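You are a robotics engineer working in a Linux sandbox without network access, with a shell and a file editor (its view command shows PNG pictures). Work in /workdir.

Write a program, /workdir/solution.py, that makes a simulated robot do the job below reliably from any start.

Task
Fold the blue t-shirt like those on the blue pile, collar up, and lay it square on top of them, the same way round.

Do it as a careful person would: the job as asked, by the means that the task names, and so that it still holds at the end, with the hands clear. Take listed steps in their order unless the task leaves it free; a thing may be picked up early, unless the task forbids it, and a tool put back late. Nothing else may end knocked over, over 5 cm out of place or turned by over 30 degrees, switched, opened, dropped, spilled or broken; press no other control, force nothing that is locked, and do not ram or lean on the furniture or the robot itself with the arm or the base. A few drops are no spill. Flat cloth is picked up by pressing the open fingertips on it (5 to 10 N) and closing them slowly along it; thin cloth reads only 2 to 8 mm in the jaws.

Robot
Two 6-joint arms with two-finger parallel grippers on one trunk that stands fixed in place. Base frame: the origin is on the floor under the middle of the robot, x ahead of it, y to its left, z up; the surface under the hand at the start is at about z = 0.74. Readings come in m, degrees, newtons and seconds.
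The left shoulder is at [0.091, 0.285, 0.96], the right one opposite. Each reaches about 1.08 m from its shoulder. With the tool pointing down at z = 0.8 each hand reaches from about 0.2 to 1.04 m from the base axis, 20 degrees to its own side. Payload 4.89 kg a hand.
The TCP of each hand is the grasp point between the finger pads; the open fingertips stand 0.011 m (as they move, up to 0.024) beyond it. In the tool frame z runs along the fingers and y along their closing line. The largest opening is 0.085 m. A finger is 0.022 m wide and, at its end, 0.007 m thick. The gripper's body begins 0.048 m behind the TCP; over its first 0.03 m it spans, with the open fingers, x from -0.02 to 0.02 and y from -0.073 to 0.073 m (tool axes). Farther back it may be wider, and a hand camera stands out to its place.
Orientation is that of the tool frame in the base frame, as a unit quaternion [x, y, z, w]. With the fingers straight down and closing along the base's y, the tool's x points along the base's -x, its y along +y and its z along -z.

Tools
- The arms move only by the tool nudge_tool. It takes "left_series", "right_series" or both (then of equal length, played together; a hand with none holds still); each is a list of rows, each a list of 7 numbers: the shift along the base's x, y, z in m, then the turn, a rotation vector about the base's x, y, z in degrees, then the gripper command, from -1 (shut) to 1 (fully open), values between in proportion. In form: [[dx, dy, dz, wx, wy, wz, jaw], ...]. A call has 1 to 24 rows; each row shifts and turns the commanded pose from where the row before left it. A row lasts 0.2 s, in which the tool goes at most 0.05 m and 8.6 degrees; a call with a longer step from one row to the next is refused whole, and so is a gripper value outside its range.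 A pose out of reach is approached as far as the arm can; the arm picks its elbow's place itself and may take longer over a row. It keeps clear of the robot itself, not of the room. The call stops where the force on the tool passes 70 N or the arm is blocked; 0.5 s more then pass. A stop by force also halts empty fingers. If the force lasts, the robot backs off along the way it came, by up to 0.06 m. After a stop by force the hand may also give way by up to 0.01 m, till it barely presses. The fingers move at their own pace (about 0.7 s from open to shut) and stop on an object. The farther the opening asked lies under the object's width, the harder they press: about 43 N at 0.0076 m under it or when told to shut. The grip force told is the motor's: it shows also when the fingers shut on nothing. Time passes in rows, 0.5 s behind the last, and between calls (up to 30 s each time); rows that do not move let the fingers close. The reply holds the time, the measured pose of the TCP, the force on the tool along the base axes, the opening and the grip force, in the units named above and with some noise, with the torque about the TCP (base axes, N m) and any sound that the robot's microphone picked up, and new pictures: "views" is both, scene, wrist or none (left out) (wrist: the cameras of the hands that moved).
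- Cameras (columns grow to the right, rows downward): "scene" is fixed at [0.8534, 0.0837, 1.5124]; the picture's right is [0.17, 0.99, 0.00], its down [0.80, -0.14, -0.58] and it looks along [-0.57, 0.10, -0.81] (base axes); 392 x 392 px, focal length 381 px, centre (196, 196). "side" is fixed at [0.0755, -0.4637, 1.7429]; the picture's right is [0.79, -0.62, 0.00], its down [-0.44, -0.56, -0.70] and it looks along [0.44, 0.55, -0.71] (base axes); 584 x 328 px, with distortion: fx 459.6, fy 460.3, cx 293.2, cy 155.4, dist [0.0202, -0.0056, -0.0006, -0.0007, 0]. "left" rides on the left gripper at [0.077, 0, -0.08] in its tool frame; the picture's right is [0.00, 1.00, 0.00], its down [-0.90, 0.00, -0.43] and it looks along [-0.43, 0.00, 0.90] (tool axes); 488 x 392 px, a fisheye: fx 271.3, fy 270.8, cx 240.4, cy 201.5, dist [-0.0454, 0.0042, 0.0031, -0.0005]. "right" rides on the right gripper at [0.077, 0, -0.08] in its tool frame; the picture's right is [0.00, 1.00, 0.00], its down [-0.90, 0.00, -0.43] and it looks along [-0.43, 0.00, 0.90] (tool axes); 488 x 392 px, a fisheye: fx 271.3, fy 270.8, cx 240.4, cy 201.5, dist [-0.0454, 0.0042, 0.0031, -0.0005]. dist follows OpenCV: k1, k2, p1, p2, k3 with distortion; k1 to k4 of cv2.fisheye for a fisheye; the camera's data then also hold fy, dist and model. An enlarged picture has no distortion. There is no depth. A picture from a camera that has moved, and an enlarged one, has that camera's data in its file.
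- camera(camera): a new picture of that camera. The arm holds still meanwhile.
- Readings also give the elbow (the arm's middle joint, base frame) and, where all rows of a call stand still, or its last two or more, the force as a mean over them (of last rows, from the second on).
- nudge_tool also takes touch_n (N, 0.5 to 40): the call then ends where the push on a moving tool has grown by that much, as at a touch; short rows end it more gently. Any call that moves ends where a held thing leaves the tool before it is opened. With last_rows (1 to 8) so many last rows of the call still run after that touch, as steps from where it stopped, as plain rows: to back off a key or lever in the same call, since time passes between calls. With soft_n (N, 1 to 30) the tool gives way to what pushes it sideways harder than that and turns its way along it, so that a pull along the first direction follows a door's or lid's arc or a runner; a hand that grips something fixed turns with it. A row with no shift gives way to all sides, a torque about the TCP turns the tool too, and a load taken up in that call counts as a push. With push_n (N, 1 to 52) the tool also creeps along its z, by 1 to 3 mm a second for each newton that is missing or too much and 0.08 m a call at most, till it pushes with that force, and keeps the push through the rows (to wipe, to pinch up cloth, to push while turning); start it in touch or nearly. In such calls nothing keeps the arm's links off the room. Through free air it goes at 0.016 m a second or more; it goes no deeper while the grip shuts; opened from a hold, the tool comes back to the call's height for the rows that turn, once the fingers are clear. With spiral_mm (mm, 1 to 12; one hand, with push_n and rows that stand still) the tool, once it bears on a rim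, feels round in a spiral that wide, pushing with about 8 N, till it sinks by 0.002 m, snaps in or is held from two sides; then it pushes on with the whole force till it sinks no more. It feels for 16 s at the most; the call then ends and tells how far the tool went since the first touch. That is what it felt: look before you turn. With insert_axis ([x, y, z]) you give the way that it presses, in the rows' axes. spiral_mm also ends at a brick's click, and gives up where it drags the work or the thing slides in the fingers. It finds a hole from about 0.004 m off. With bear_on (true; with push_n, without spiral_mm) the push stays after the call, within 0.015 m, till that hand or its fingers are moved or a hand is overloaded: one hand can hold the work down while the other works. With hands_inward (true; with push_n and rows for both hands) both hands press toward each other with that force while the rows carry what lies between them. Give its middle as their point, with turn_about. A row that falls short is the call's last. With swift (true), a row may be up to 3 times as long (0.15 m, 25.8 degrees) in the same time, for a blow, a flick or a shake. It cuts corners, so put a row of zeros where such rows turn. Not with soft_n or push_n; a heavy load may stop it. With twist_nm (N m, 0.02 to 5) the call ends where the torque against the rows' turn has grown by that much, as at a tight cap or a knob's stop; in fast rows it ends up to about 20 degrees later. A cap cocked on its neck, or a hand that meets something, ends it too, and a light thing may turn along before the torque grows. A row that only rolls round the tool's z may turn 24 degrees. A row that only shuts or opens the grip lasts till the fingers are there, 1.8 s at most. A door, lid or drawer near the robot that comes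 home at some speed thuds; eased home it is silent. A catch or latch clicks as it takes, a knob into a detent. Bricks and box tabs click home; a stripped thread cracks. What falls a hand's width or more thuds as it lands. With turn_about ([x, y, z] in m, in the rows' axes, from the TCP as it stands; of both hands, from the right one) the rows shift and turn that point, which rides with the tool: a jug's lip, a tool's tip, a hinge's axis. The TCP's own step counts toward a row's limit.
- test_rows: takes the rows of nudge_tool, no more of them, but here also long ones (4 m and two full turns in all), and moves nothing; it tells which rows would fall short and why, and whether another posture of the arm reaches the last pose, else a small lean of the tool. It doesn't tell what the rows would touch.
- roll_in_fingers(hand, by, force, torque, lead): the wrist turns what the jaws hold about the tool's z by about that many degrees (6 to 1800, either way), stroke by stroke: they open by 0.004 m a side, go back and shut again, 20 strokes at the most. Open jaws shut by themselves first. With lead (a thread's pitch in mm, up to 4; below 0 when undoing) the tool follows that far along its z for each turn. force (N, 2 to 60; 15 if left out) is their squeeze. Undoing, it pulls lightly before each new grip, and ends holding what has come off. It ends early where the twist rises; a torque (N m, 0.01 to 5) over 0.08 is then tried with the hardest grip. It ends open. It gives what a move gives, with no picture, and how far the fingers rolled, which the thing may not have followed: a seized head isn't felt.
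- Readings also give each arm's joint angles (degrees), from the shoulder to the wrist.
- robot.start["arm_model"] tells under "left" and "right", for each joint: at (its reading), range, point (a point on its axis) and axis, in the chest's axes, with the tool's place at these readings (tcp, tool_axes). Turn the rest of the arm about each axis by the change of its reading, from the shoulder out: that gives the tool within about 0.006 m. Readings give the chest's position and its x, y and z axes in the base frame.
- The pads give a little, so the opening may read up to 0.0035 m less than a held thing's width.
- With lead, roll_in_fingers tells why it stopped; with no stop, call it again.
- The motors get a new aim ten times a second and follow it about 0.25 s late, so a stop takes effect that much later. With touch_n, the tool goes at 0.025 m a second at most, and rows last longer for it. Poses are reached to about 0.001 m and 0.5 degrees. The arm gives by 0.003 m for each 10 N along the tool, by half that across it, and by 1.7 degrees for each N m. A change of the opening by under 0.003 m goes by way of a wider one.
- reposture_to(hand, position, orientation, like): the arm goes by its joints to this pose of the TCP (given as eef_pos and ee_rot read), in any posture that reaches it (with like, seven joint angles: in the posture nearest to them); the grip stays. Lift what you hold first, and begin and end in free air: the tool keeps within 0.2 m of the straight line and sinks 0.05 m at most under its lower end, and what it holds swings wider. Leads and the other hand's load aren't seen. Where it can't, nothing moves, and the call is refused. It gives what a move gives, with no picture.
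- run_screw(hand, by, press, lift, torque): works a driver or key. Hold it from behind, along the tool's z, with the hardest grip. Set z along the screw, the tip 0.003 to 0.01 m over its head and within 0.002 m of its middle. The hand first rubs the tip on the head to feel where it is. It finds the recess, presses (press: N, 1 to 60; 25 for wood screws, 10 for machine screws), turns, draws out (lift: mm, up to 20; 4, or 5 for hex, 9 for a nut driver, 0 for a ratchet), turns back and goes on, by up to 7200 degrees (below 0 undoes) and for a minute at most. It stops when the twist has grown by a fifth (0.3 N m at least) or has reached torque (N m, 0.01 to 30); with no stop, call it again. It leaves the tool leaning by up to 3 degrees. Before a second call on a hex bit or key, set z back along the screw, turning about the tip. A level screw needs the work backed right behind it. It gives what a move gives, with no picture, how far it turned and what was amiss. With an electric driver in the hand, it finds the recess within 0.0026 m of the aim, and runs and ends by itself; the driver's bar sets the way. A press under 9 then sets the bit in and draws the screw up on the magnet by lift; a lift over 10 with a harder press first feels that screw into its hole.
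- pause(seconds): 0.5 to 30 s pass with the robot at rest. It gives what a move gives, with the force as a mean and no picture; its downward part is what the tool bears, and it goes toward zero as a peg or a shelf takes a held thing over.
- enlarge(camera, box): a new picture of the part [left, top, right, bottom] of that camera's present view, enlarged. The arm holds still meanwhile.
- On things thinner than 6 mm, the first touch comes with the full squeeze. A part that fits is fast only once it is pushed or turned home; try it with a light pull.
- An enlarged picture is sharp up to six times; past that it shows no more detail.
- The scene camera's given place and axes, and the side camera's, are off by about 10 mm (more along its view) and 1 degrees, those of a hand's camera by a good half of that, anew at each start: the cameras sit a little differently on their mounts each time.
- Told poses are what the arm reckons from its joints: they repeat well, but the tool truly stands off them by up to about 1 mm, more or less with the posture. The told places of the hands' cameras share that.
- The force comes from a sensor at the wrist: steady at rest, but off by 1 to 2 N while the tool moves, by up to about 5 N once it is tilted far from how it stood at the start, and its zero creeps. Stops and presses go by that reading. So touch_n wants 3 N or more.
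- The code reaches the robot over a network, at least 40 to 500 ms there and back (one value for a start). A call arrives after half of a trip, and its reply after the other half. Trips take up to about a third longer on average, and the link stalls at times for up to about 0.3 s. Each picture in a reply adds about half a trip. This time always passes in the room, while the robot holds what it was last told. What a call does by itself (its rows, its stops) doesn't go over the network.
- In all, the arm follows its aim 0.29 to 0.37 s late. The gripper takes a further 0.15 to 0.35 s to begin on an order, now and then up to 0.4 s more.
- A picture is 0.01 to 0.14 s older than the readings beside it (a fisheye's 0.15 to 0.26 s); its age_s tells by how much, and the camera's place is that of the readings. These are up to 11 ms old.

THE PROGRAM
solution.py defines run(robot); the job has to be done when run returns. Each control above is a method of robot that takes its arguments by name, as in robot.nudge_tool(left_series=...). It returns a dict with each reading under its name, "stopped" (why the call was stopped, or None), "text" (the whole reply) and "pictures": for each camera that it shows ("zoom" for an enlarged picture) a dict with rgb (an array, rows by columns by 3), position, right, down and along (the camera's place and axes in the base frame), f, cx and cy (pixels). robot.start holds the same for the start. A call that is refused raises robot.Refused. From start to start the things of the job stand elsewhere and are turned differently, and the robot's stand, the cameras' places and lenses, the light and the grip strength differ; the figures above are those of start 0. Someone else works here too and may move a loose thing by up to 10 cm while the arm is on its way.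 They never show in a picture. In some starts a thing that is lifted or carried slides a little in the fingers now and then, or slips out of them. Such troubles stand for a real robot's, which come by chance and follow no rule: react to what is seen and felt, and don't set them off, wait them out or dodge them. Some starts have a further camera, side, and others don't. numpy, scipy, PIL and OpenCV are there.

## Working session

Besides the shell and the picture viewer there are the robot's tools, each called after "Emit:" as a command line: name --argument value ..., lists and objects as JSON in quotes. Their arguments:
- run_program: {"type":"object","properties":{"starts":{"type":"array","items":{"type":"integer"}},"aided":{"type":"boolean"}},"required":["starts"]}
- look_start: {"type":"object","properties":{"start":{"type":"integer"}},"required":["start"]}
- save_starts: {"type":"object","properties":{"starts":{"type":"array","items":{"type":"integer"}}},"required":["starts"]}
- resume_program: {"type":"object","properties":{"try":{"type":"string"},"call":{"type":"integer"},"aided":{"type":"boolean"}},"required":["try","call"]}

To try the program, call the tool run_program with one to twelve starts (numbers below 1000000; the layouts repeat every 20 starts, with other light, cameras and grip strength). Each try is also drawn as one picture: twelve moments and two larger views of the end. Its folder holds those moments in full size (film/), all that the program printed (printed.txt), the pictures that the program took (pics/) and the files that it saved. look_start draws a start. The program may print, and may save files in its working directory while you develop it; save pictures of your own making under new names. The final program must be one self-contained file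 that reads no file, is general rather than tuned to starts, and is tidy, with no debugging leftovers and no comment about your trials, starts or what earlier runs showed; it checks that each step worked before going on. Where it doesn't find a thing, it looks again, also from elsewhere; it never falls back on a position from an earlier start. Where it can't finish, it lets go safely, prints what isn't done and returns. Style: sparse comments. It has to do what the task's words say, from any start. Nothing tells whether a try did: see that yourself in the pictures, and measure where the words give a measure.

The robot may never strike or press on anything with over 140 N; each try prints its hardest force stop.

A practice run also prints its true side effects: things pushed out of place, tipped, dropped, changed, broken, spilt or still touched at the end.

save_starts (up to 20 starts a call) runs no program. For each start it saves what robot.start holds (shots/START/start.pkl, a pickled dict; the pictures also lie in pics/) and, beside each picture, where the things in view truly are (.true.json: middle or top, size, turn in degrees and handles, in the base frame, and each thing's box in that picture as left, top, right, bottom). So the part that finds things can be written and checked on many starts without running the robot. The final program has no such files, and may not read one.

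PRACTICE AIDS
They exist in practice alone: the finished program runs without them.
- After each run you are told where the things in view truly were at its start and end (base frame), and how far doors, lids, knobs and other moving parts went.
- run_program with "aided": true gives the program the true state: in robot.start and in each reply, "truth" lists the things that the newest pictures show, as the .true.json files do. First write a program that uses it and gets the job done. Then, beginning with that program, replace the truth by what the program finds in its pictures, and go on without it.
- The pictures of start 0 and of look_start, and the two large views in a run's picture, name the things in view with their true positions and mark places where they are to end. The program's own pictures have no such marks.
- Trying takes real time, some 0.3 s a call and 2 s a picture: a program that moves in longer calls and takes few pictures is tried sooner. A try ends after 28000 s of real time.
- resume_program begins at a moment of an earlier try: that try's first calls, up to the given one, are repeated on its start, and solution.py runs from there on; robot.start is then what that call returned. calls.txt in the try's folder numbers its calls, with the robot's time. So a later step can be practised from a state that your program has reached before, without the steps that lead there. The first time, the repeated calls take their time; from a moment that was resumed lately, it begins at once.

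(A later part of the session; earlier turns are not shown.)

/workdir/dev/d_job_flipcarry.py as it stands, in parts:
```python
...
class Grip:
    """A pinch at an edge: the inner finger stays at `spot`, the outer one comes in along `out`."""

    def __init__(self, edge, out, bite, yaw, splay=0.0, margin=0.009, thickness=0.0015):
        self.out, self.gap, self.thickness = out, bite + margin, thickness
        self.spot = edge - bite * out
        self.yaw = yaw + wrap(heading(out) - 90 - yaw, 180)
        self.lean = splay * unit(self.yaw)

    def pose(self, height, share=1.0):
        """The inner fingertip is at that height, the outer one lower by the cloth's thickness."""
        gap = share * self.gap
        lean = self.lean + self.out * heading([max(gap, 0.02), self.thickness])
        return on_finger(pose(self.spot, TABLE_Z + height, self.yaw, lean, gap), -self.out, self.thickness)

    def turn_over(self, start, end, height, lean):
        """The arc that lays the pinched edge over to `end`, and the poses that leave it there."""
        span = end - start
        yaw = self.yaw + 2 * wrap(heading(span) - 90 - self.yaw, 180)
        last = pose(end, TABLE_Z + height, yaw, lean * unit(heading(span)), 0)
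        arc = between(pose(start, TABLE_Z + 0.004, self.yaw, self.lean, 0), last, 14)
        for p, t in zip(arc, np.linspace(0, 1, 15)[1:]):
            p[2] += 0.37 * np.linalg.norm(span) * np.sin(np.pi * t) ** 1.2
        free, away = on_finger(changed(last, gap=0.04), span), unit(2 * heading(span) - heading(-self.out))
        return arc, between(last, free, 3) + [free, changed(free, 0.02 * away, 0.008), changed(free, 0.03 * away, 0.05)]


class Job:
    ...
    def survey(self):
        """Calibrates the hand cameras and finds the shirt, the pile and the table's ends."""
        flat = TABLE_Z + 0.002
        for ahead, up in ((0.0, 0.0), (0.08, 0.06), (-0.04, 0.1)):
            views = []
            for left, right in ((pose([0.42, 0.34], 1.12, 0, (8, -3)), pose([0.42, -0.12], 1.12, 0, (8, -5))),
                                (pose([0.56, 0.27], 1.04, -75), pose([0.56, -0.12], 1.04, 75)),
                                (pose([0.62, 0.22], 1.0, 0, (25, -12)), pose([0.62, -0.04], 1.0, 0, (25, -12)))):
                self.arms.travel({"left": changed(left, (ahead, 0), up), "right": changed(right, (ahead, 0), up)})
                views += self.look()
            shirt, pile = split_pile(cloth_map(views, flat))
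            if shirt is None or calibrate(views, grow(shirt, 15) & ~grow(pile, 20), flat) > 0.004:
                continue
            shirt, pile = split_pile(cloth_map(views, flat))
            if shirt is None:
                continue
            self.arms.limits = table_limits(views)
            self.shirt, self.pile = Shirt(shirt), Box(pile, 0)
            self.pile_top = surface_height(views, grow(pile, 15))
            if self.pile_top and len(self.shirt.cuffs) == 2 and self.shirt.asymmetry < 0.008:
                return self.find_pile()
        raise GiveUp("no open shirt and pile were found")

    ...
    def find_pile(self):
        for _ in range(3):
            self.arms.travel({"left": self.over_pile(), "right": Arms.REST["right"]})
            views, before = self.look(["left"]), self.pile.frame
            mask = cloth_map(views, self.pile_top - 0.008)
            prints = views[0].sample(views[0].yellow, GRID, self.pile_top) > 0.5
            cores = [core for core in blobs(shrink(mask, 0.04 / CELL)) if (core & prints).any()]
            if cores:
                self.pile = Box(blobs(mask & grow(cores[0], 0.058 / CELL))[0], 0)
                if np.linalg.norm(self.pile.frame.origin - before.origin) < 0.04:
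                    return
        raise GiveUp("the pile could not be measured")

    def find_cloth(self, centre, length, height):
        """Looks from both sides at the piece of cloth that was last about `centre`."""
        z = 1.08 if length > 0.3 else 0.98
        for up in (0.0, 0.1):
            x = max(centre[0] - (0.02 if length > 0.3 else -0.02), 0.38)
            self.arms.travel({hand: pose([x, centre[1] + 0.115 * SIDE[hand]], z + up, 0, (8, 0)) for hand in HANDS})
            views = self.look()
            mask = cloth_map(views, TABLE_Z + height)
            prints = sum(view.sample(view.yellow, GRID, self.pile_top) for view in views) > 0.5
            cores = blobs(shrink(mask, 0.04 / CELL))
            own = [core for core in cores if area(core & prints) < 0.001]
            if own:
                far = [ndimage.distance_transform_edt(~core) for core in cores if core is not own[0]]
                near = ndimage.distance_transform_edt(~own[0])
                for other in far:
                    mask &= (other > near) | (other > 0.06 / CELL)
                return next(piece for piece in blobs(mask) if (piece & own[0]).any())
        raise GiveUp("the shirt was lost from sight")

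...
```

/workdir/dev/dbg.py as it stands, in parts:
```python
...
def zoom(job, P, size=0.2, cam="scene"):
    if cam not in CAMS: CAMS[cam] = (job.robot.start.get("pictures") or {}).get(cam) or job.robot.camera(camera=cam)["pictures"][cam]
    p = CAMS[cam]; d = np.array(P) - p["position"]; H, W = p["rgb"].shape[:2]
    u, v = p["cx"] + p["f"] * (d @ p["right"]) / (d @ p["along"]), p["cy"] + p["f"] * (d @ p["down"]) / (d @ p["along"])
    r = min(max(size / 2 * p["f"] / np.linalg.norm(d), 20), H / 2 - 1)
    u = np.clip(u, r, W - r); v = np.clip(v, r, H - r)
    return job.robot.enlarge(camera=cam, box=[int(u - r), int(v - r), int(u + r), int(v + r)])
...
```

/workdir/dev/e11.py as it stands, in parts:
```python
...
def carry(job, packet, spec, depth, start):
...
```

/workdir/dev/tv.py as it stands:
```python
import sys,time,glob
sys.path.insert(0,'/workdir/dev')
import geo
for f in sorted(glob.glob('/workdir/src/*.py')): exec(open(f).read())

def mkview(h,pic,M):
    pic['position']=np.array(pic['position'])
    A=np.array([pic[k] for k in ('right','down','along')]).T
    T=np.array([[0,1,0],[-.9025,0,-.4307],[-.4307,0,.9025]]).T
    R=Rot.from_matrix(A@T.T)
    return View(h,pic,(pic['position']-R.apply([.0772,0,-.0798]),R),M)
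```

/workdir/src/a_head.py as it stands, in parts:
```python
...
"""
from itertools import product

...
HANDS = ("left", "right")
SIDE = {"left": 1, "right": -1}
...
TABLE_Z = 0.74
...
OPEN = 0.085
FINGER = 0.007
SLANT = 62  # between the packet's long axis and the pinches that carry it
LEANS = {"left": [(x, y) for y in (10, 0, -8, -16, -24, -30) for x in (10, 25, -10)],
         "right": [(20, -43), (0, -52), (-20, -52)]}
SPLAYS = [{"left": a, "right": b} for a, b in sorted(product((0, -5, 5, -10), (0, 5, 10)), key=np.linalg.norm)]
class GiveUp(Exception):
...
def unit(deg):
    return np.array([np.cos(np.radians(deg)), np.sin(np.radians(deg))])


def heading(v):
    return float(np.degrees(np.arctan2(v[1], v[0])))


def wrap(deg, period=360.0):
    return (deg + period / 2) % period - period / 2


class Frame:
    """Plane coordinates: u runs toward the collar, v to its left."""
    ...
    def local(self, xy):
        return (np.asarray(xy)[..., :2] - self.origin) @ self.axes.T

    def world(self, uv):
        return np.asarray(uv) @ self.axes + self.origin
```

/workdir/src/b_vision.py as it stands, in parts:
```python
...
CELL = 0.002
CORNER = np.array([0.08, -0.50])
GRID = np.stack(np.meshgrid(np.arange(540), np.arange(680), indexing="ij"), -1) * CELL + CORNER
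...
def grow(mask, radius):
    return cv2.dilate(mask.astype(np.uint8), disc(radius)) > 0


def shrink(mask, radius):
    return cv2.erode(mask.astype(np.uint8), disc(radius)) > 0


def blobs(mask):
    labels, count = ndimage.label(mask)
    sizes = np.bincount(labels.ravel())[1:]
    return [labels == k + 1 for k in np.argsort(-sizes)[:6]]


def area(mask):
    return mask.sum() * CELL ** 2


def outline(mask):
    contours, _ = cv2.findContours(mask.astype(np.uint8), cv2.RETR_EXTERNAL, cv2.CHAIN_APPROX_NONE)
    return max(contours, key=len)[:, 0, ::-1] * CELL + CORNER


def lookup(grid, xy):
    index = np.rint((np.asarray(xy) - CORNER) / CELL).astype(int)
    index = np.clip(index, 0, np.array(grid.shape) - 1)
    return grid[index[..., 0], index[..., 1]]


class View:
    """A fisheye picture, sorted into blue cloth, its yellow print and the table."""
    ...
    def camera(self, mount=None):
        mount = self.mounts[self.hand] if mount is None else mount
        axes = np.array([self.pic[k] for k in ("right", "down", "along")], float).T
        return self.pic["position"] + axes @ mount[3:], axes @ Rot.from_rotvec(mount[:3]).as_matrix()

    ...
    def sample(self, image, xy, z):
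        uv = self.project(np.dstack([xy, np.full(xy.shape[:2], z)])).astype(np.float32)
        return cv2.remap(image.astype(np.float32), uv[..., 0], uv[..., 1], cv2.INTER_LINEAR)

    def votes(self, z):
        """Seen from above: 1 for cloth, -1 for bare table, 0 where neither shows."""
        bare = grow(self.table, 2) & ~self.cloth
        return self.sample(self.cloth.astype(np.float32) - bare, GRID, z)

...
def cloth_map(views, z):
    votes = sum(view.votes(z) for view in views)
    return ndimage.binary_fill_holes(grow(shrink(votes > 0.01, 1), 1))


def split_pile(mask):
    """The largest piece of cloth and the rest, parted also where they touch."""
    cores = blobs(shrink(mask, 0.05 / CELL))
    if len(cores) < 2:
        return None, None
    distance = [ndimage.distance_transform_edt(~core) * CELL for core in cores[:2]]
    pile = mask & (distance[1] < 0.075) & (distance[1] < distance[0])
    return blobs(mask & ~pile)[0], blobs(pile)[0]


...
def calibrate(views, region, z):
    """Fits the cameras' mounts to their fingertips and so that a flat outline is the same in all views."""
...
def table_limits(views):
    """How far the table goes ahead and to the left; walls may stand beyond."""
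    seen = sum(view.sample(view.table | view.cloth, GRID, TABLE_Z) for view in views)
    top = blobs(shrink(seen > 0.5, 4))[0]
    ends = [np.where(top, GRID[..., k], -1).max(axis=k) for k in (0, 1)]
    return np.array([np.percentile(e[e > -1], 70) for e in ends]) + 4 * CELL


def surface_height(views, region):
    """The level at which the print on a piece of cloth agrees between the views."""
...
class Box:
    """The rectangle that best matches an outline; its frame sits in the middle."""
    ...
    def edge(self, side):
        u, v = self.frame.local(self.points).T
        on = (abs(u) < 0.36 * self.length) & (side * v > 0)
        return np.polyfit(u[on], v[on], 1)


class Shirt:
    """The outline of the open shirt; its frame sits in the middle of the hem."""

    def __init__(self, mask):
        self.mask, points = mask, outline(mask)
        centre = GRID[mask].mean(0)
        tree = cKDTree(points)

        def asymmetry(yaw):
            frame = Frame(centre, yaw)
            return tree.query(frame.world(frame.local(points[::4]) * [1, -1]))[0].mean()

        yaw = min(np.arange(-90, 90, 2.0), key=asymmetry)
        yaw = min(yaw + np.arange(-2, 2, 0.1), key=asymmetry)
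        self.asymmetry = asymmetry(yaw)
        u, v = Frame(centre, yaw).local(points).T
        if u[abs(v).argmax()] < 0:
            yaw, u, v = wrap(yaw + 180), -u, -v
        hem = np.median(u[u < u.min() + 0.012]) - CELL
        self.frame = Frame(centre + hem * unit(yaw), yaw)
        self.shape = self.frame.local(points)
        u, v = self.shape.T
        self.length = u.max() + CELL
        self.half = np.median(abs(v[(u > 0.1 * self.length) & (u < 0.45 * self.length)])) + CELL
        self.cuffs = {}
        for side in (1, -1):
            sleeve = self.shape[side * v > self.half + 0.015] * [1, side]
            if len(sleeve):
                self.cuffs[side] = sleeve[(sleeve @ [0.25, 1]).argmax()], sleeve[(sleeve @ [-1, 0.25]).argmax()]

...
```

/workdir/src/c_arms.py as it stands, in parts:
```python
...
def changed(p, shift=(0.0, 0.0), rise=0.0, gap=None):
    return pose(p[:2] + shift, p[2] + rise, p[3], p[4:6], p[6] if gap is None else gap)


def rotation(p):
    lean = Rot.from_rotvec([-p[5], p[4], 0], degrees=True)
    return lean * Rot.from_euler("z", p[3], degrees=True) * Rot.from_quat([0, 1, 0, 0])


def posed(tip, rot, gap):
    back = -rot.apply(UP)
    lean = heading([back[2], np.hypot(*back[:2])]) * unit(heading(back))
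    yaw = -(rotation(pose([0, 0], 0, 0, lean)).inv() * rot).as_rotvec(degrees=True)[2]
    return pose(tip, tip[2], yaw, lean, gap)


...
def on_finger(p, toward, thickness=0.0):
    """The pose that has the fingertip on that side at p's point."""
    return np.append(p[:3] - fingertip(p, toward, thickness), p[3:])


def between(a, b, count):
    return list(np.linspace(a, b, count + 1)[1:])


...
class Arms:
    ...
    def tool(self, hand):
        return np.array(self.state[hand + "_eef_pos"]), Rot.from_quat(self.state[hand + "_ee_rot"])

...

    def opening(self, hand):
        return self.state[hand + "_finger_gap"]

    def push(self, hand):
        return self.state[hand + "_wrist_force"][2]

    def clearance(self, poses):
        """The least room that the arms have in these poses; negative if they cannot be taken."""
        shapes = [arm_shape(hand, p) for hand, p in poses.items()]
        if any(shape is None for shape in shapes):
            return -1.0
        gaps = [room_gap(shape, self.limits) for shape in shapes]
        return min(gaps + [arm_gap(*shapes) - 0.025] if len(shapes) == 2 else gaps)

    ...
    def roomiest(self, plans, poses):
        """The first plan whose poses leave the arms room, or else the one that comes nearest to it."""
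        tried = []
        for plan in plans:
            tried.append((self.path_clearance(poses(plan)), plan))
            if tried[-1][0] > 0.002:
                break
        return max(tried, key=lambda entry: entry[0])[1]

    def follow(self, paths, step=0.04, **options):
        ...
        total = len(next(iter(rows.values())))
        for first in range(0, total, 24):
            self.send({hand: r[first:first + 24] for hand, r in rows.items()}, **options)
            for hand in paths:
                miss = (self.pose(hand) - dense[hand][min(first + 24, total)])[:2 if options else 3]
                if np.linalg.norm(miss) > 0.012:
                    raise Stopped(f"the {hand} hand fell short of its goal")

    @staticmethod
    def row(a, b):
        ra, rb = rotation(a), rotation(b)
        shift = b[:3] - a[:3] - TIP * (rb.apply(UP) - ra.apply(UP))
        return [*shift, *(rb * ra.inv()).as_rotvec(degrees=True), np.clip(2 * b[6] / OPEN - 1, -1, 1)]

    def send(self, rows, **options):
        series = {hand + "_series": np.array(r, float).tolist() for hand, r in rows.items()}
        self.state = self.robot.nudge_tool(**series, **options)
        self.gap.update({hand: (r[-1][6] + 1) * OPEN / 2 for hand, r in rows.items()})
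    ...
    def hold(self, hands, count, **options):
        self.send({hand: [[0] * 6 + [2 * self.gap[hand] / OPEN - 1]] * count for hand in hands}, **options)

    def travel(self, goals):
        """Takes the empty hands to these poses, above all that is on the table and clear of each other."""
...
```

View /workdir/my/s.png

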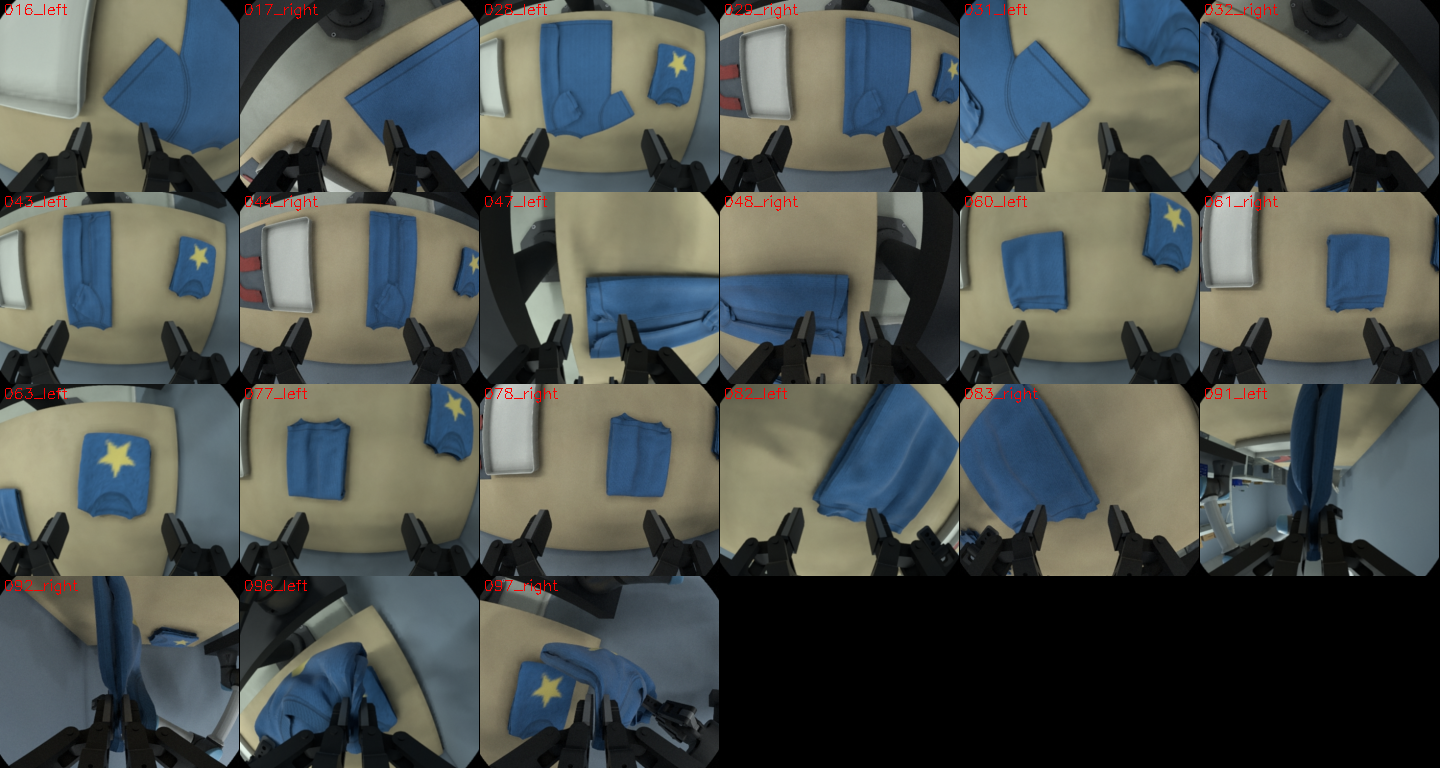

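```bash
cd /workdir; mkdir -p old; cp -r src old/src_024; python3 - <<'EOF'
s=open('src/a_head.py').read()
s='''"""Folds a t-shirt that lies face down and lays it, collar up, on its pile.

Both sides are folded in and the hem is brought up to the shoulders. The packet is spun round,
lifted by its collar end, turned over onto the pile and smoothed. Only the hand cameras are used.
"""
from contextlib import suppress
'''+s[s.index("from itertools"):]
s=s.replace("SLANT = 62","ATTEMPTS = 4\nTOLERANCE = 0.025\nSLANT = 62")
open('src/a_head.py','w').write(s)

s=open('src/b_vision.py').read()
s=s[:s.index("        self.half = np.median")]+'''        self.span = np.ptp(v)

    def shoulder(self, v):
        """How far the shoulder lies below the collar's tips at that distance from the middle."""
        return self.length - self.shape[abs(abs(self.shape[:, 1]) - v) < 0.004, 0].max()

    def corners(self, side):
        """The outermost points of the cloth on that side, at the sleeve and at the hem; v counts outward."""
        uv = self.frame.local(outline(self.mask)) * [1, side]
        u = np.interp(uv[:, 0], [uv[:, 0].min(), uv[:, 0].max()], [0, 1])
        top, bottom = uv[u > 0.65], uv[u < 0.3]
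        return top[(top @ [0.25, 1]).argmax()], bottom[(bottom @ [-0.7, 1]).argmax()] + [-CELL, CELL]

    def follow(self, mask, side):
        """Moves the frame to where the shirt now lies, going by the side that was left alone."""
        own = self.frame.local(outline(self.mask))
        own = own[side * own[:, 1] > 0]
        points = outline(mask)
        tree, fits = cKDTree(points), []
        uv = self.frame.local(points)
        moved = [(uv[:, 0].min() + uv[:, 0].max() - self.length) / 2,
                 side * ((side * uv[:, 1]).max() - (side * own[:, 1]).max())]
        for frame in (self.frame, Frame(self.frame.world(moved), self.frame.yaw)):
            for _ in range(60):
                gap, index = tree.query(frame.world(own))
                keep = gap < max(0.008, 2.5 * np.percentile(gap, 75))
                a, b = own[keep], points[index[keep]]
                m = (a - a.mean(0)).T @ (b - b.mean(0))
                yaw = heading([m[0, 0] + m[1, 1], m[0, 1] - m[1, 0]])
                frame = Frame(b.mean(0) - Frame([0, 0], yaw).world(a.mean(0)), yaw)
            fits.append((np.percentile(gap, 85), frame))
        self.mask, self.frame = mask, min(fits, key=lambda fit: fit[0])[1]
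'''
s=s.replace("""        u, v = self.shape.T
        self.length = u.max() + CELL
        self.span = np.ptp(v)
""","""        self.length = self.shape[:, 0].max() + CELL
""")
s=s.replace('''        return np.polyfit(u[on], v[on], 1)
''','''        return np.polyfit(u[on], v[on], 1)

    def collar_yaw(self):
        """The direction of the side that is least straight."""
        def waviness(yaw):
            u, v = Frame(self.frame.origin, yaw).local(self.points).T
            on = (u > 0) & (abs(v) < 0.38 * self.width)
            return np.std(u[on] - np.polyval(np.polyfit(v[on], u[on], 2), v[on]))

        return max(self.frame.yaw + 90 * np.arange(-1, 3), key=waviness)
''')
s=s.replace('''def split_pile(mask):''','''def missing(view, mask, z):
    """Where the view shows bare table well inside the mask."""
    return shrink(mask, 0.008 / CELL) & (view.votes(z) < -0.5)


def surplus(view, mask, z):
    """Where the view shows cloth well outside the mask."""
    return ~grow(mask, 0.012 / CELL) & (view.votes(z) > 0.5)


def split_pile(mask):''')
open('src/b_vision.py','w').write(s)

s=open('src/c_arms.py').read()
s=s.replace('''    def opening(self, hand):
        return self.state[hand + "_finger_gap"]
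''','''    def holding(self, hands):
        return all(self.state[hand + "_finger_gap"] > 0.0012 for hand in hands)
''')
s=s.replace('''        return max(tried, key=lambda entry: entry[0])[1]
''','''        room, plan = max(tried, key=lambda entry: entry[0])
        if room < -0.02:
            raise GiveUp("the arms have no room")
        return plan
''')
s=s.replace('''    @staticmethod
    def row(''','''    def carry(self, paths):
        """Follows the paths with cloth in the jaws; tells whether it arrived in all of them."""
        try:
            self.follow(paths, 0.035)
        except Stopped:
            return False
        return self.holding(paths)

    def way_back(self, paths):
        misses = sum(np.linalg.norm((path - self.pose(hand))[:, :3], axis=1) for hand, path in paths.items())
        return {hand: path[misses.argmin()::-1] for hand, path in paths.items()}

    @staticmethod
    def row(''')
open('src/c_arms.py','w').write(s)
EOF
cat > src/d_job.py <<'EOF'


# ---------------------------------------------------------------- planning
# A plan gives each hand its grip and the poses that lift the cloth, lay it down and leave it.

class Grip:
    """A pinch at an edge: the inner finger stays at `spot`, the outer one comes in along `out`."""

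    def __init__(self, edge, out, bite, yaw, splay=0.0, margin=0.009, thickness=0.0015):
        self.out, self.gap, self.thickness = out, bite + margin, thickness
        self.spot = edge - bite * out
        self.yaw = yaw + wrap(heading(out) - 90 - yaw, 180)
        self.lean = splay * unit(self.yaw)

    def pose(self, height, share=1.0):
        """The inner fingertip is at that height, the outer one lower by the cloth's thickness."""
        gap = share * self.gap
        lean = self.lean + self.out * heading([max(gap, 0.02), self.thickness])
        return on_finger(pose(self.spot, TABLE_Z + height, self.yaw, lean, gap), -self.out, self.thickness)

    def turn_over(self, start, end, height, lean):
        span = end - start
        yaw = self.yaw + 2 * wrap(heading(span) - 90 - self.yaw, 180)
        first = pose(start, TABLE_Z + 0.004, self.yaw, self.lean, 0)
        last = pose(end, TABLE_Z + height, yaw, lean * unit(heading(span)), 0)
        rises = 0.37 * np.linalg.norm(span) * np.sin(np.linspace(0, np.pi, 15)[1:]) ** 1.2
        arc = [changed(p, rise=rise) for p, rise in zip(between(first, last, 14), rises)]
        away = unit(2 * heading(span) - heading(-self.out))
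        return self, [changed(first, rise=0.005)] + arc[:7], arc[7:], release(last, span, away)


def release(last, toward, away):
    """Opens with the finger on that side at rest and strokes the freed edge down."""
    free = on_finger(changed(last, gap=0.04), toward)
    return between(last, free, 3) + [free, changed(free, 0.02 * away, 0.008), changed(free, 0.03 * away, 0.05)]


def loose_corners(shirt, side, width):
    """For each hand the corner that still lies outside, its outward direction, the bite and the fold line."""
    cuff, hem = shirt.corners(side)
    corners = {"left": (cuff, 82, 0.035, width / 2 + 0.005), "right": (hem, 125, 0.04, width / 2)}
    return {hand: (corner, out, min(bite, 0.55 * (corner[1] - line)), line)
            for hand, (corner, out, bite, line) in corners.items() if corner[1] > line + 0.03}


def side_plans(shirt, side, corners):
    frame, mirror = shirt.frame, np.array([1, side])
    for splays, lean in product(SPLAYS, (34, 24, 14)):
        plan = {}
        for hand, (corner, out, bite, line) in corners.items():
            grip = Grip(frame.world(corner * mirror), unit(frame.yaw + side * out), bite, 0, splays[hand])
            u, v = frame.local(grip.spot) * mirror
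            plan[hand] = grip.turn_over(grip.spot, frame.world([u, side * (2 * line - v + 0.005)]), 0.026, lean)
        yield plan


def hem_plans(strip, shoulder):
    """The strip is first drawn toward the robot, to leave the hands room at its far end."""
    frame = strip.frame
    u, v = frame.local(strip.points).T
    slack = frame.world([u.min(), 0])[0] - 0.25
    for lean, pull, splay in product((32, 22, 12), (slack, slack + 0.04, slack - 0.04), (3, 6)):
        plan, back = {}, -max(pull, 0) * frame.axes[0]
        for hand, side in SIDE.items():
            across = np.polyval(strip.edge(side), u.min()) - side * 0.02
            hem = frame.world([u[abs(v - across) < 0.011].min(), across])
            grip = Grip(hem, -frame.axes[0], 0.03, -90 * side, -splay, 0.012, 0.003)
            end = frame.world([u.max() - shoulder - 0.034, across])
            plan[hand] = grip.turn_over(grip.spot + back, end + back, 0.034, lean)
        yield plan


def stack_plans(packet, pile, top):
    """The packet is lifted by its collar end and laid, folded end first and held taut, on the pile."""
    source = Frame(packet.frame.world([-packet.length / 2, 0]), wrap(packet.frame.yaw - 180))
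    target = Frame(pile.frame.world([-packet.length / 2, 0]), pile.frame.yaw)
    reach = -source.local(packet.points)[:, 0].min() - 0.066
    high, low = top + reach + 0.04, top + 0.024

    def plan(hand, lean):
        side = SIDE[hand]
        v = -np.polyval(packet.edge(-side), packet.length / 2) - side * 0.036
        lane = Frame(source.world([-reach, v]), source.yaw + side * (180 - SLANT))
        along, across = lane.local(packet.points).T
        bite = along[abs(across) < 0.014].max()
        grip = Grip(lane.world([bite, 0]), lane.axes[0], bite, -side * (90 + SLANT), 0, 0.012, 0.0075)

        lift = [grip.pose(0.008, 0)]
        for a in range(15, 91, 15):
            turn = Rot.from_euler("zyz", [side * SLANT, a - 180, source.yaw], degrees=True)
            xy = source.world([-reach * unit(a)[0] ** 1.3, v + side * 0.01 * a / 90])
            rot = turn * rotation(pose([0, 0], 0, -90 * side, (180 - a, 0)))
            lift.append(posed([*xy, TABLE_Z + 0.004 + reach * unit(a)[1]], rot, 0))
        hang = changed(lift[-1], rise=high - lift[-1][2])
        yaw = target.yaw + side * (SLANT - 90)
        above = pose(target.world([0.002, v + side * 0.017 - 0.014]), high, yaw, lean, 0)
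        last = pose(target.world([0.004 + reach, v + side * 0.017 + 0.004]), low, yaw, lean, 0)
        turned = np.append(0.7 * hang[:3] + 0.3 * above[:3], above[3:])
        lift += [hang] + between(hang, turned, 4) + between(turned, above, 3)
        lay = list(np.linspace(changed(above, rise=-0.05), last, 6))

        free = on_finger(changed(last, rise=-0.003, gap=0.035), lean)
        clear = changed(free, 0.04 * unit(target.yaw + side * SLANT), 0.004)
        clear[5] -= 8 * (hand == "left")
        leave = between(last, free, 3) + [free, free, clear]
        # One hand lets go after the other, or the taut packet would spring aside.
        leave = leave + [clear] * 6 if hand == "left" else [last] * 6 + leave
        return grip, lift, lay, leave + [changed(clear, rise=0.05)]

    for leans in product(LEANS["left"], LEANS["right"]):
        yield {hand: plan(hand, lean) for hand, lean in zip(HANDS, leans)}


def spread_plans(pile, top):
    """Strokes in which the fingertips part on the collar and on the chest."""
    frame = pile.frame

    def at(below_collar, height, gap, lean):
        p = pose(frame.world([pile.length / 2 - below_collar, 0]), top + height, frame.yaw, lean * frame.axes[0], gap)
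        return (on_finger(p, frame.axes[1]) + on_finger(p, -frame.axes[1])) / 2

    for lean in (0, -10, 10, -20, -30):
        path = []
        for place, gap in ((0.036, 0.045), (0.036, 0.055), (0.08, 0.055)):
            steps = [(0.05, gap)] * 3 + [(0, g) for g in (gap, *np.linspace(gap, OPEN, 6), OPEN, OPEN)] + [(0.05, OPEN)]
            path += [at(place, *step, lean) for step in steps]
        yield {"left": path}


# ---------------------------------------------------------------- the job

class Job:
    def __init__(self, robot):
        self.robot, self.arms = robot, Arms(robot)
        self.mounts = {hand: np.zeros(6) for hand in HANDS}
        self.shirt = self.packet = self.pile = self.pile_top = None

    def look(self, hands=HANDS):
        pictures = {hand: self.robot.camera(camera=hand)["pictures"][hand] for hand in hands}
        return [View(hand, pic, self.arms.tool(hand), self.mounts) for hand, pic in pictures.items()]

    def survey(self):
        """Calibrates the hand cameras and finds the shirt, the pile and the table's ends."""
        flat = TABLE_Z + 0.002
        for ahead, up in ((0.0, 0.0), (0.08, 0.06), (-0.04, 0.1)):
            views = []
            for left, right in ((pose([0.42, 0.34], 1.12, 0, (8, -3)), pose([0.42, -0.12], 1.12, 0, (8, -5))),
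                                (pose([0.56, 0.27], 1.04, -75), pose([0.56, -0.12], 1.04, 75)),
                                (pose([0.62, 0.22], 1.0, 0, (25, -12)), pose([0.62, -0.04], 1.0, 0, (25, -12)))):
                self.arms.travel({"left": changed(left, (ahead, 0), up), "right": changed(right, (ahead, 0), up)})
                views += self.look()
            shirt, pile = split_pile(cloth_map(views, flat))
            if shirt is None or calibrate(views, grow(shirt, 15) & ~grow(pile, 20), flat) > 0.004:
                continue
            shirt, pile = split_pile(cloth_map(views, flat))
            if shirt is None:
                continue
            self.arms.limits = table_limits(views)
            self.shirt, self.pile = Shirt(shirt), Box(pile, 0)
            level = surface_height(views, grow(pile, 15))
            if level and self.shirt.asymmetry < 0.008:
                self.pile_top = level + 0.008
                return self.find_pile()
        raise GiveUp("no open shirt and pile were found")

    def find_pile(self):
        arms = self.arms
        for up in (0.2, 0.2, 0.26, 0.32):
            before = self.pile.frame.origin
            places = (pose(before + [0.02, -aside], self.pile_top + up, 0, (18, -lean))
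                      for aside, lean in product((0.01, 0.06, 0.12), (5, 12, 20, 28)))
            arms.travel({**Arms.REST, "left": arms.roomiest(places, lambda p: {"left": [p]})})
            view, = self.look(["left"])
            mask = cloth_map([view], self.pile_top - 0.016)
            prints = view.sample(view.yellow, GRID, self.pile_top) > 0.5
            cores = [core for core in blobs(shrink(mask, 0.04 / CELL)) if (core & prints).any()]
            if cores:
                mask = blobs(mask & grow(cores[0], 0.058 / CELL))[0]
                self.pile = Box(mask, heading(GRID[mask].mean(0) - GRID[mask & prints].mean(0)))
                if np.linalg.norm(self.pile.frame.origin - before) < 0.04:
                    return
        raise GiveUp("the pile could not be measured")

    def find_cloth(self, centre, length, height):
        """Looks from both sides at the piece of cloth that was last about `centre`."""
        z, ahead = (1.08, -0.02) if length > 0.3 else (0.98, 0.02)
        x = max(centre[0] + ahead, 0.38)
        for up in (0.0, 0.1):
            self.arms.travel({hand: pose([x, centre[1] + 0.115 * SIDE[hand]], z + up, 0, (8, 0)) for hand in HANDS})
            mask = cloth_map(self.look(), TABLE_Z + height)
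            cores = blobs(shrink(mask, 0.04 / CELL))
            places = cKDTree([centre, self.pile.frame.origin])
            own = [core for core in cores if places.query(GRID[core].mean(0))[1] == 0]
            if own:
                near = ndimage.distance_transform_edt(~own[0])
                for other in (ndimage.distance_transform_edt(~core) for core in cores if core is not own[0]):
                    mask &= (other > near) | (other > 0.06 / CELL)
                return next(piece for piece in blobs(mask) if (piece & own[0]).any())
        raise GiveUp("the shirt was lost from sight")

    def find_shirt(self, side, shift=(0.0, 0.0)):
        shirt = self.shirt
        shirt.follow(self.find_cloth(shirt.frame.world([shirt.length / 2, 0]) + shift, shirt.length, 0.004), side)

    def find_packet(self, centre):
        mask = self.find_cloth(centre, self.pile.length, 0.012)
        self.packet = packet = Box(mask, Box(mask, 0).collar_yaw())
        misses = packet.length - self.pile.length, packet.width - self.pile.width, packet.overhang
        return max(np.abs(misses)) < 1.4 * TOLERANCE

    def in_place(self, mask, hands):
        """Whether the cloth below these hands still lies where it was seen."""
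        for view in self.look(hands):
            near = np.linalg.norm(GRID - view.tool[0][:2], axis=2) < 0.07
            extra = surplus(view, mask, TABLE_Z + 0.004) & near & ~grow(self.pile.mask, 0.04 / CELL)
            if area(missing(view, mask, TABLE_Z + 0.004) | extra) > 3e-4:
                return False
        return True

    def pile_in_place(self):
        view, = self.look(["right"])
        return all(area(missing(view, shrink(self.pile.mask, 3), z)) < 8e-4 for z in (TABLE_Z + 0.01, self.pile_top - 0.012))

    def press(self, hands, force):
        for _ in range(4):
            self.arms.hold(hands, 5, push_n=force)
            if all(self.arms.push(hand) > 0.6 * force for hand in hands):
                return

    def drag(self, hand, start, force, mask, shift=(0.0, 0.0), turn=0.0):
        """Slides and spins cloth on the table under two fingertips."""
        arms = self.arms
        arms.travel({**Arms.REST, hand: changed(start, rise=0.08)})
        if self.in_place(mask, [hand]):
            arms.follow({hand: [start]})
            self.press([hand], force)
            end = changed(arms.pose(hand), shift)
            end[3] += turn
            arms.follow({hand: [end]}, 0.01, push_n=force)
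            arms.follow({hand: [changed(arms.pose(hand), rise=0.06)]}, 0.02)

    def pinch(self, grips):
        arms, paths = self.arms, {}
        arms.follow({hand: [grip.pose(0.009 + grip.thickness)] for hand, grip in grips.items()})
        self.press(grips, 6.5)
        for hand, grip in grips.items():
            height = arms.pose(hand)[2] - grip.pose(0)[2]
            paths[hand] = [grip.pose(height, share / 6) for share in (5, 4, 3, 2, 1, 0, 0)]
        arms.follow(paths, push_n=6.5)
        return arms.holding(grips)

    def lay_over(self, plans, mask, ready=lambda: True):
        """Carries out the first plan that has room. Cloth that does not come up well is put back."""
        arms = self.arms
        plan = arms.roomiest(plans, lambda plan: {hand: [grip.pose(0.12), grip.pose(0.0)] + (lift + lay)[::2] + leave[-2:]
                                                  for hand, (grip, lift, lay, leave) in plan.items()})
        grips, lifts, lays, leaves = (dict(zip(plan, part)) for part in zip(*plan.values()))
        arms.travel({**Arms.REST, **{hand: grip.pose(0.07) for hand, grip in grips.items()}})
        if not self.in_place(mask, grips):
            return False
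        if not (self.pinch(grips) and arms.carry(lifts) and ready()):
            arms.carry(arms.way_back(lifts))
            arms.follow({hand: lifts[hand][:1] + release(lifts[hand][0], -grip.out, grip.out)
                         for hand, grip in grips.items()}, 0.02)
            return False
        if not arms.carry(lays):
            if arms.holding(grips):
                raise GiveUp("an arm was blocked")
            arms.carry({hand: lay[-1:] for hand, lay in lays.items()})
        arms.follow(leaves, 0.02)
        return True

    def make_room(self):
        """Draws the shirt away from the robot's stand and from the pile if the fingers need the space."""
        shirt = self.shirt
        near = GRID[shirt.mask][:, 0].min()
        shift = np.array([0.26 - near if near < 0.23 else 0.0, 0.0])
        gap = np.linalg.norm(self.pile.points - shirt.frame.world(shirt.corners(1)[0]) - shift, axis=1).min()
        shift[1] = gap - 0.05 if gap < 0.035 else 0.0
        if shift.any():
            line = GRID[shirt.mask].mean(0) + np.arange(0, 0.3, CELL)[:, None] * unit(heading(shift))
            spot = line[lookup(shrink(shirt.mask, 0.035 / CELL), line)][-1]
            start = pose(spot, TABLE_Z + 0.008, wrap(heading(shift), 180), gap=0.07)
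            hand = max(HANDS, key=lambda hand: self.arms.clearance({**Arms.REST, hand: start}))
            self.drag(hand, start, 3.5, shirt.mask, shift)
            self.find_shirt(1, shift)

    def fold_side(self, side):
        shirt = self.shirt
        for _ in range(ATTEMPTS):
            self.make_room()
            corners = loose_corners(shirt, side, self.pile.width)
            if corners:
                self.lay_over(side_plans(shirt, side, corners), shirt.mask)
                self.find_shirt(-side)
            if not loose_corners(shirt, side, self.pile.width):
                return
        raise GiveUp("a side does not stay folded in")

    def fold_hem(self):
        shirt = self.shirt
        for _ in range(ATTEMPTS):
            strip = Box(shirt.mask, shirt.frame.yaw)
            if strip.length < 0.85 * shirt.length or abs(strip.width - self.pile.width) > 1.4 * TOLERANCE:
                raise GiveUp("the shirt does not lie as an even strip")
            folded = self.lay_over(hem_plans(strip, shirt.shoulder(strip.width / 2)), strip.mask)
            hands = np.mean([self.arms.pose(hand)[:2] for hand in HANDS], axis=0)
            if folded and self.find_packet(hands - 0.2 * shirt.length * strip.frame.axes[0]):
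                return
            self.find_shirt(1)
        raise GiveUp("the hem could not be brought up")

    def stack(self):
        for _ in range(ATTEMPTS + 1):
            packet = self.packet
            centre, turn = packet.frame.origin, wrap(180 - packet.frame.yaw)
            if abs(turn) > 12:
                self.drag("right", pose(centre, TABLE_Z + 0.016, -turn / 2), 4.0, packet.mask, turn=turn + 4 * np.sign(turn))
            else:
                self.find_pile()
                if self.lay_over(stack_plans(packet, self.pile, self.pile_top), packet.mask, self.pile_in_place):
                    return
            if not self.find_packet(centre):
                raise GiveUp("the packet has come undone")
        raise GiveUp("the packet could not be carried")

    def smooth(self):
        strokes = self.arms.roomiest(spread_plans(self.pile, self.pile_top), lambda plan: plan)
        self.arms.travel({**Arms.REST, "left": strokes["left"][0]})
        self.arms.follow(strokes, 0.02)

    def inspect(self):
        below = self.pile
        self.pile_top += 0.02
        self.find_pile()
        out = abs(below.frame.local(self.pile.points)) - [below.length / 2, below.width / 2]
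        if out.max() > below.overhang + TOLERANCE:
            raise GiveUp(f"the shirt stands {out.max():.3f} m over the pile's edge")

    def withdraw(self):
        arms = self.arms
        arms.follow({hand: [changed(arms.pose(hand), rise=0.01, gap=max(arms.gap[hand], 0.03))] * 4 for hand in HANDS})
        arms.travel(Arms.REST)


def run(robot):
    job = Job(robot)
    steps = [("find the shirt and the pile", job.survey),
             ("fold in the first side", lambda: job.fold_side(-1)),
             ("fold in the second side", lambda: job.fold_side(1)),
             ("fold the hem up", job.fold_hem),
             ("lay the shirt on the pile", job.stack),
             ("smooth it", job.smooth),
             ("see it lie square", job.inspect)]
    troubles = GiveUp, Stopped, robot.Refused
    try:
        while steps:
            steps[0][1]()
            steps.pop(0)
        print("The shirt lies folded on the pile.")
    except troubles as trouble:
        print(f"Stopped: {trouble}. Not done: {', '.join(name for name, _ in steps)}.")
    with suppress(*troubles):
        job.withdraw()
EOF
cat > dev/t10.py <<'EOF'
exec(open('/workdir/dev/tv.py').read())
import json
from PIL import Image
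def fill(P):
    m = np.zeros(GRID.shape[:2], np.uint8); cv2.fillPoly(m, [np.rint((np.array(P) - CORNER) / CELL).astype(np.int32)[:, ::-1].copy()], 1); return m > 0
def load(f,M):
    pic=json.load(open(f[:-4]+'.json')); pic['rgb']=np.array(Image.open(f).convert('RGB'))
    return mkview('left' if 'left' in f else 'right',pic,M)
def own(views,z,pile):
    m=cloth_map(views,TABLE_Z+z); return blobs(m&~grow(pile,12))[0]
def score(views,mask,pile):
    o=[]
    for view in views:
        near = np.linalg.norm(GRID - view.tool[0][:2], axis=2) < 0.07
        extra = surplus(view, mask, TABLE_Z + 0.004) & near & ~grow(pile, 0.04 / CELL)
        o.append(area(missing(view, mask, TABLE_Z + 0.004) | extra))
    return max(o)*1e4
SH=[(0,0),(10,0),(-10,0),(0,10),(0,-10)]
for n in range(12):
    d=f'/workdir/runs/024_start{n}'; S=json.load(open(d+'/s0.json')); M={h:np.array(m) for h,m in S['mounts'].items()}
    Ls=sorted(glob.glob(d+'/pics/*_left.png')); Rs=sorted(glob.glob(d+'/pics/*_right.png'))
    Ls=Ls[:-2]; del Ls[-6]
    V=lambda k:[load(Ls[k],M),load(Rs[k],M)]
    pile=fill(S['pile']); m0=fill(Frame(S['frame'][:2],S['frame'][2]).world(S['shape']))
    m1=own(V(-10),.004,pile); m2=own(V(-8),.004,pile); m3=own(V(-6),.012,pile); m4=own(V(-5),.012,pile)
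    out=[]
    for m,k in ((m0,-11),(m1,-9),(m2,-7),(m4,-4)):
        v=V(k); s=[score(v,np.roll(m,s,(0,1)),pile) for s in SH]; out.append('%.1f/%.1f'%(s[0],min(s[1:])))
    v=V(-2)[1]; s=[1e4*max(area(missing(v,shrink(np.roll(pile,np.array(s)*3//2,(0,1)),3),z)) for z in (TABLE_Z+.01,S['top']-.012)) for s in SH]
    sh=Shirt(m0); c=[np.round(sh.corners(-1),3).tolist()]; sh.follow(m1,1); c.append(len(loose_corners(sh,-1,.18))); sh.follow(m2,-1); c.append(np.round(sh.corners(1),3).tolist())
    def wav(b):
        o=[]
        for yaw in b.frame.yaw+90*np.arange(4):
            u, v = Frame(b.frame.origin, yaw).local(b.points).T
            on = (u > 0) & (abs(v) < 0.38 * b.width)
            o.append(round(1000*np.std(u[on] - np.polyval(np.polyfit(v[on], u[on], 2), v[on])),1).item())
        return o
    print(n,*out,np.round(s,1),wav(Box(m3,0)),wav(Box(m4,0)),c,flush=True)
EOF
python3 dev/t10.py
```

```text
0 28.2/10.3 4.7/13.7 9.0/17.2 0.0/12.8 [ 5.  32.3 11.2 19.7 45.2] [2.4, 0.8, 0.5, 0.7] [0.9, 0.8, 2.8, 0.7] [[[0.338, 0.258], [0.004, 0.165]], 0, [[0.421, 0.089], [0.007, 0.083]]]
1 5.8/9.0 5.6/11.1 7.3/13.2 0.2/12.9 [ 5.3 23.8  9.8 19.4 45.2] [3.2, 0.5, 0.5, 0.6] [0.7, 0.7, 3.0, 0.7] [[[0.341, 0.255], [0.005, 0.167]], 0, [[0.425, 0.089], [0.005, 0.088]]]
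2 7.7/6.8 5.8/9.0 1.8/8.0 0.3/9.2 [ 3.2 39.1  7.7 20.  36. ] [1.8, 0.6, 0.6, 0.5] [0.6, 0.6, 2.9, 0.6] [[[0.338, 0.255], [0.002, 0.166]], 0, [[0.431, 0.089], [0.007, 0.082]]]
3 5.0/6.0 6.4/7.0 0.6/8.0 0.1/12.1 [ 3.8 34.6  7.4 20.8 41.9] [3.3, 0.7, 0.8, 0.6] [0.6, 0.6, 3.4, 0.9] [[[0.343, 0.257], [0.002, 0.165]], 0, [[0.42, 0.092], [0.003, 0.089]]]
4 4.6/13.2 2.6/6.6 0.4/7.6 0.0/12.5 [ 4.5 31.1 13.  22.8 40. ] [2.4, 0.7, 0.6, 0.6] [0.8, 0.7, 2.8, 0.8] [[[0.341, 0.257], [0.003, 0.166]], 0, [[0.424, 0.089], [0.002, 0.085]]]
5 3.9/9.7 8.1/10.3 5.2/11.2 0.3/10.5 [ 3.9 34.4  8.3 19.6 42.6] [1.4, 0.7, 0.5, 0.6] [0.7, 0.6, 2.1, 0.7] [[[0.34, 0.256], [0.003, 0.165]], 0, [[0.428, 0.088], [0.006, 0.085]]]
6 4.7/6.6 11.1/10.6 15.3/22.1 0.3/13.1 [ 3.7  3.7 10.4 18.4 38.1] [2.3, 0.8, 0.7, 0.7] [0.6, 0.7, 2.9, 0.7] [[[0.336, 0.258], [0.002, 0.165]], 0, [[0.427, 0.089], [0.003, 0.085]]]
7 2.9/6.9 20.7/10.0 4.6/11.3 0.2/11.2 [ 5.2  3.1 15.7  5.2 41.2] [2.0, 0.7, 0.7, 0.7] [0.7, 0.6, 2.3, 0.8] [[[0.335, 0.258], [0.003, 0.164]], 0, [[0.428, 0.091], [0.006, 0.087]]]
8 8.5/11.6 2.3/10.0 0.0/6.8 0.0/11.2 [ 4.7 10.5 15.  23.7 45.5] [2.0, 0.7, 0.5, 0.5] [0.6, 0.8, 2.9, 0.6] [[[0.338, 0.257], [0.004, 0.164]], 0, [[0.424, 0.086], [0.004, 0.085]]]
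9 4.4/7.4 10.8/9.5 1.0/9.1 0.0/12.2 [ 4.8 27.4  9.  25.6 42.6] [3.6, 0.7, 0.6, 0.7] [0.9, 0.6, 3.5, 0.7] [[[0.338, 0.258], [0.003, 0.165]], 0, [[0.42, 0.092], [0.005, 0.093]]]
10 8.2/6.8 2.8/6.8 16.7/23.3 0.4/12.1 [ 6.1 31.6 13.4 28.  41.9] [3.1, 1.1, 0.5, 0.9] [0.7, 0.6, 3.2, 0.7] [[[0.34, 0.255], [0.003, 0.165]], 0, [[0.424, 0.092], [0.002, 0.089]]]
11 4.6/12.8 1.7/9.5 0.0/6.5 0.0/8.9 [ 4.2 27.5  7.2 17.7 44.1] [2.5, 0.4, 0.5, 0.6] [0.8, 0.7, 3.1, 0.8] [[[0.338, 0.257], [0.003, 0.165]], 0, [[0.425, 0.086], [0.003, 0.084]]]
```

```bash
cd /workdir; sed -n '1,/^SH=/p' dev/t10.py > dev/tl.py; cat > dev/t11.py <<'EOF'
exec(open('/workdir/dev/tl.py').read())
ims=[]
for n,k in ((0,-11),(7,-9),(10,-7),(6,-2),(4,-11),(0,-2)):
    d=f'/workdir/runs/024_start{n}'; S=json.load(open(d+'/s0.json')); M={h:np.array(m) for h,m in S['mounts'].items()}
    Ls=sorted(glob.glob(d+'/pics/*_left.png')); Rs=sorted(glob.glob(d+'/pics/*_right.png'))
    Ls=Ls[:-2]; del Ls[-6]
    for f in (Ls[k],Rs[k]):
        v=load(f,M); im=v.pic['rgb'].copy(); im[v.table]=im[v.table]//2+[127,0,0]; im[v.cloth]=im[v.cloth]//2+[0,100,0]; ims.append(cv2.resize(im[...,::-1],(390,314)))
cv2.imwrite('/workdir/my/s.png',np.vstack([np.hstack(ims[i:i+4]) for i in range(0,len(ims),4)]))
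EOF
python3 dev/t11.py
```

```text
(no output)
```

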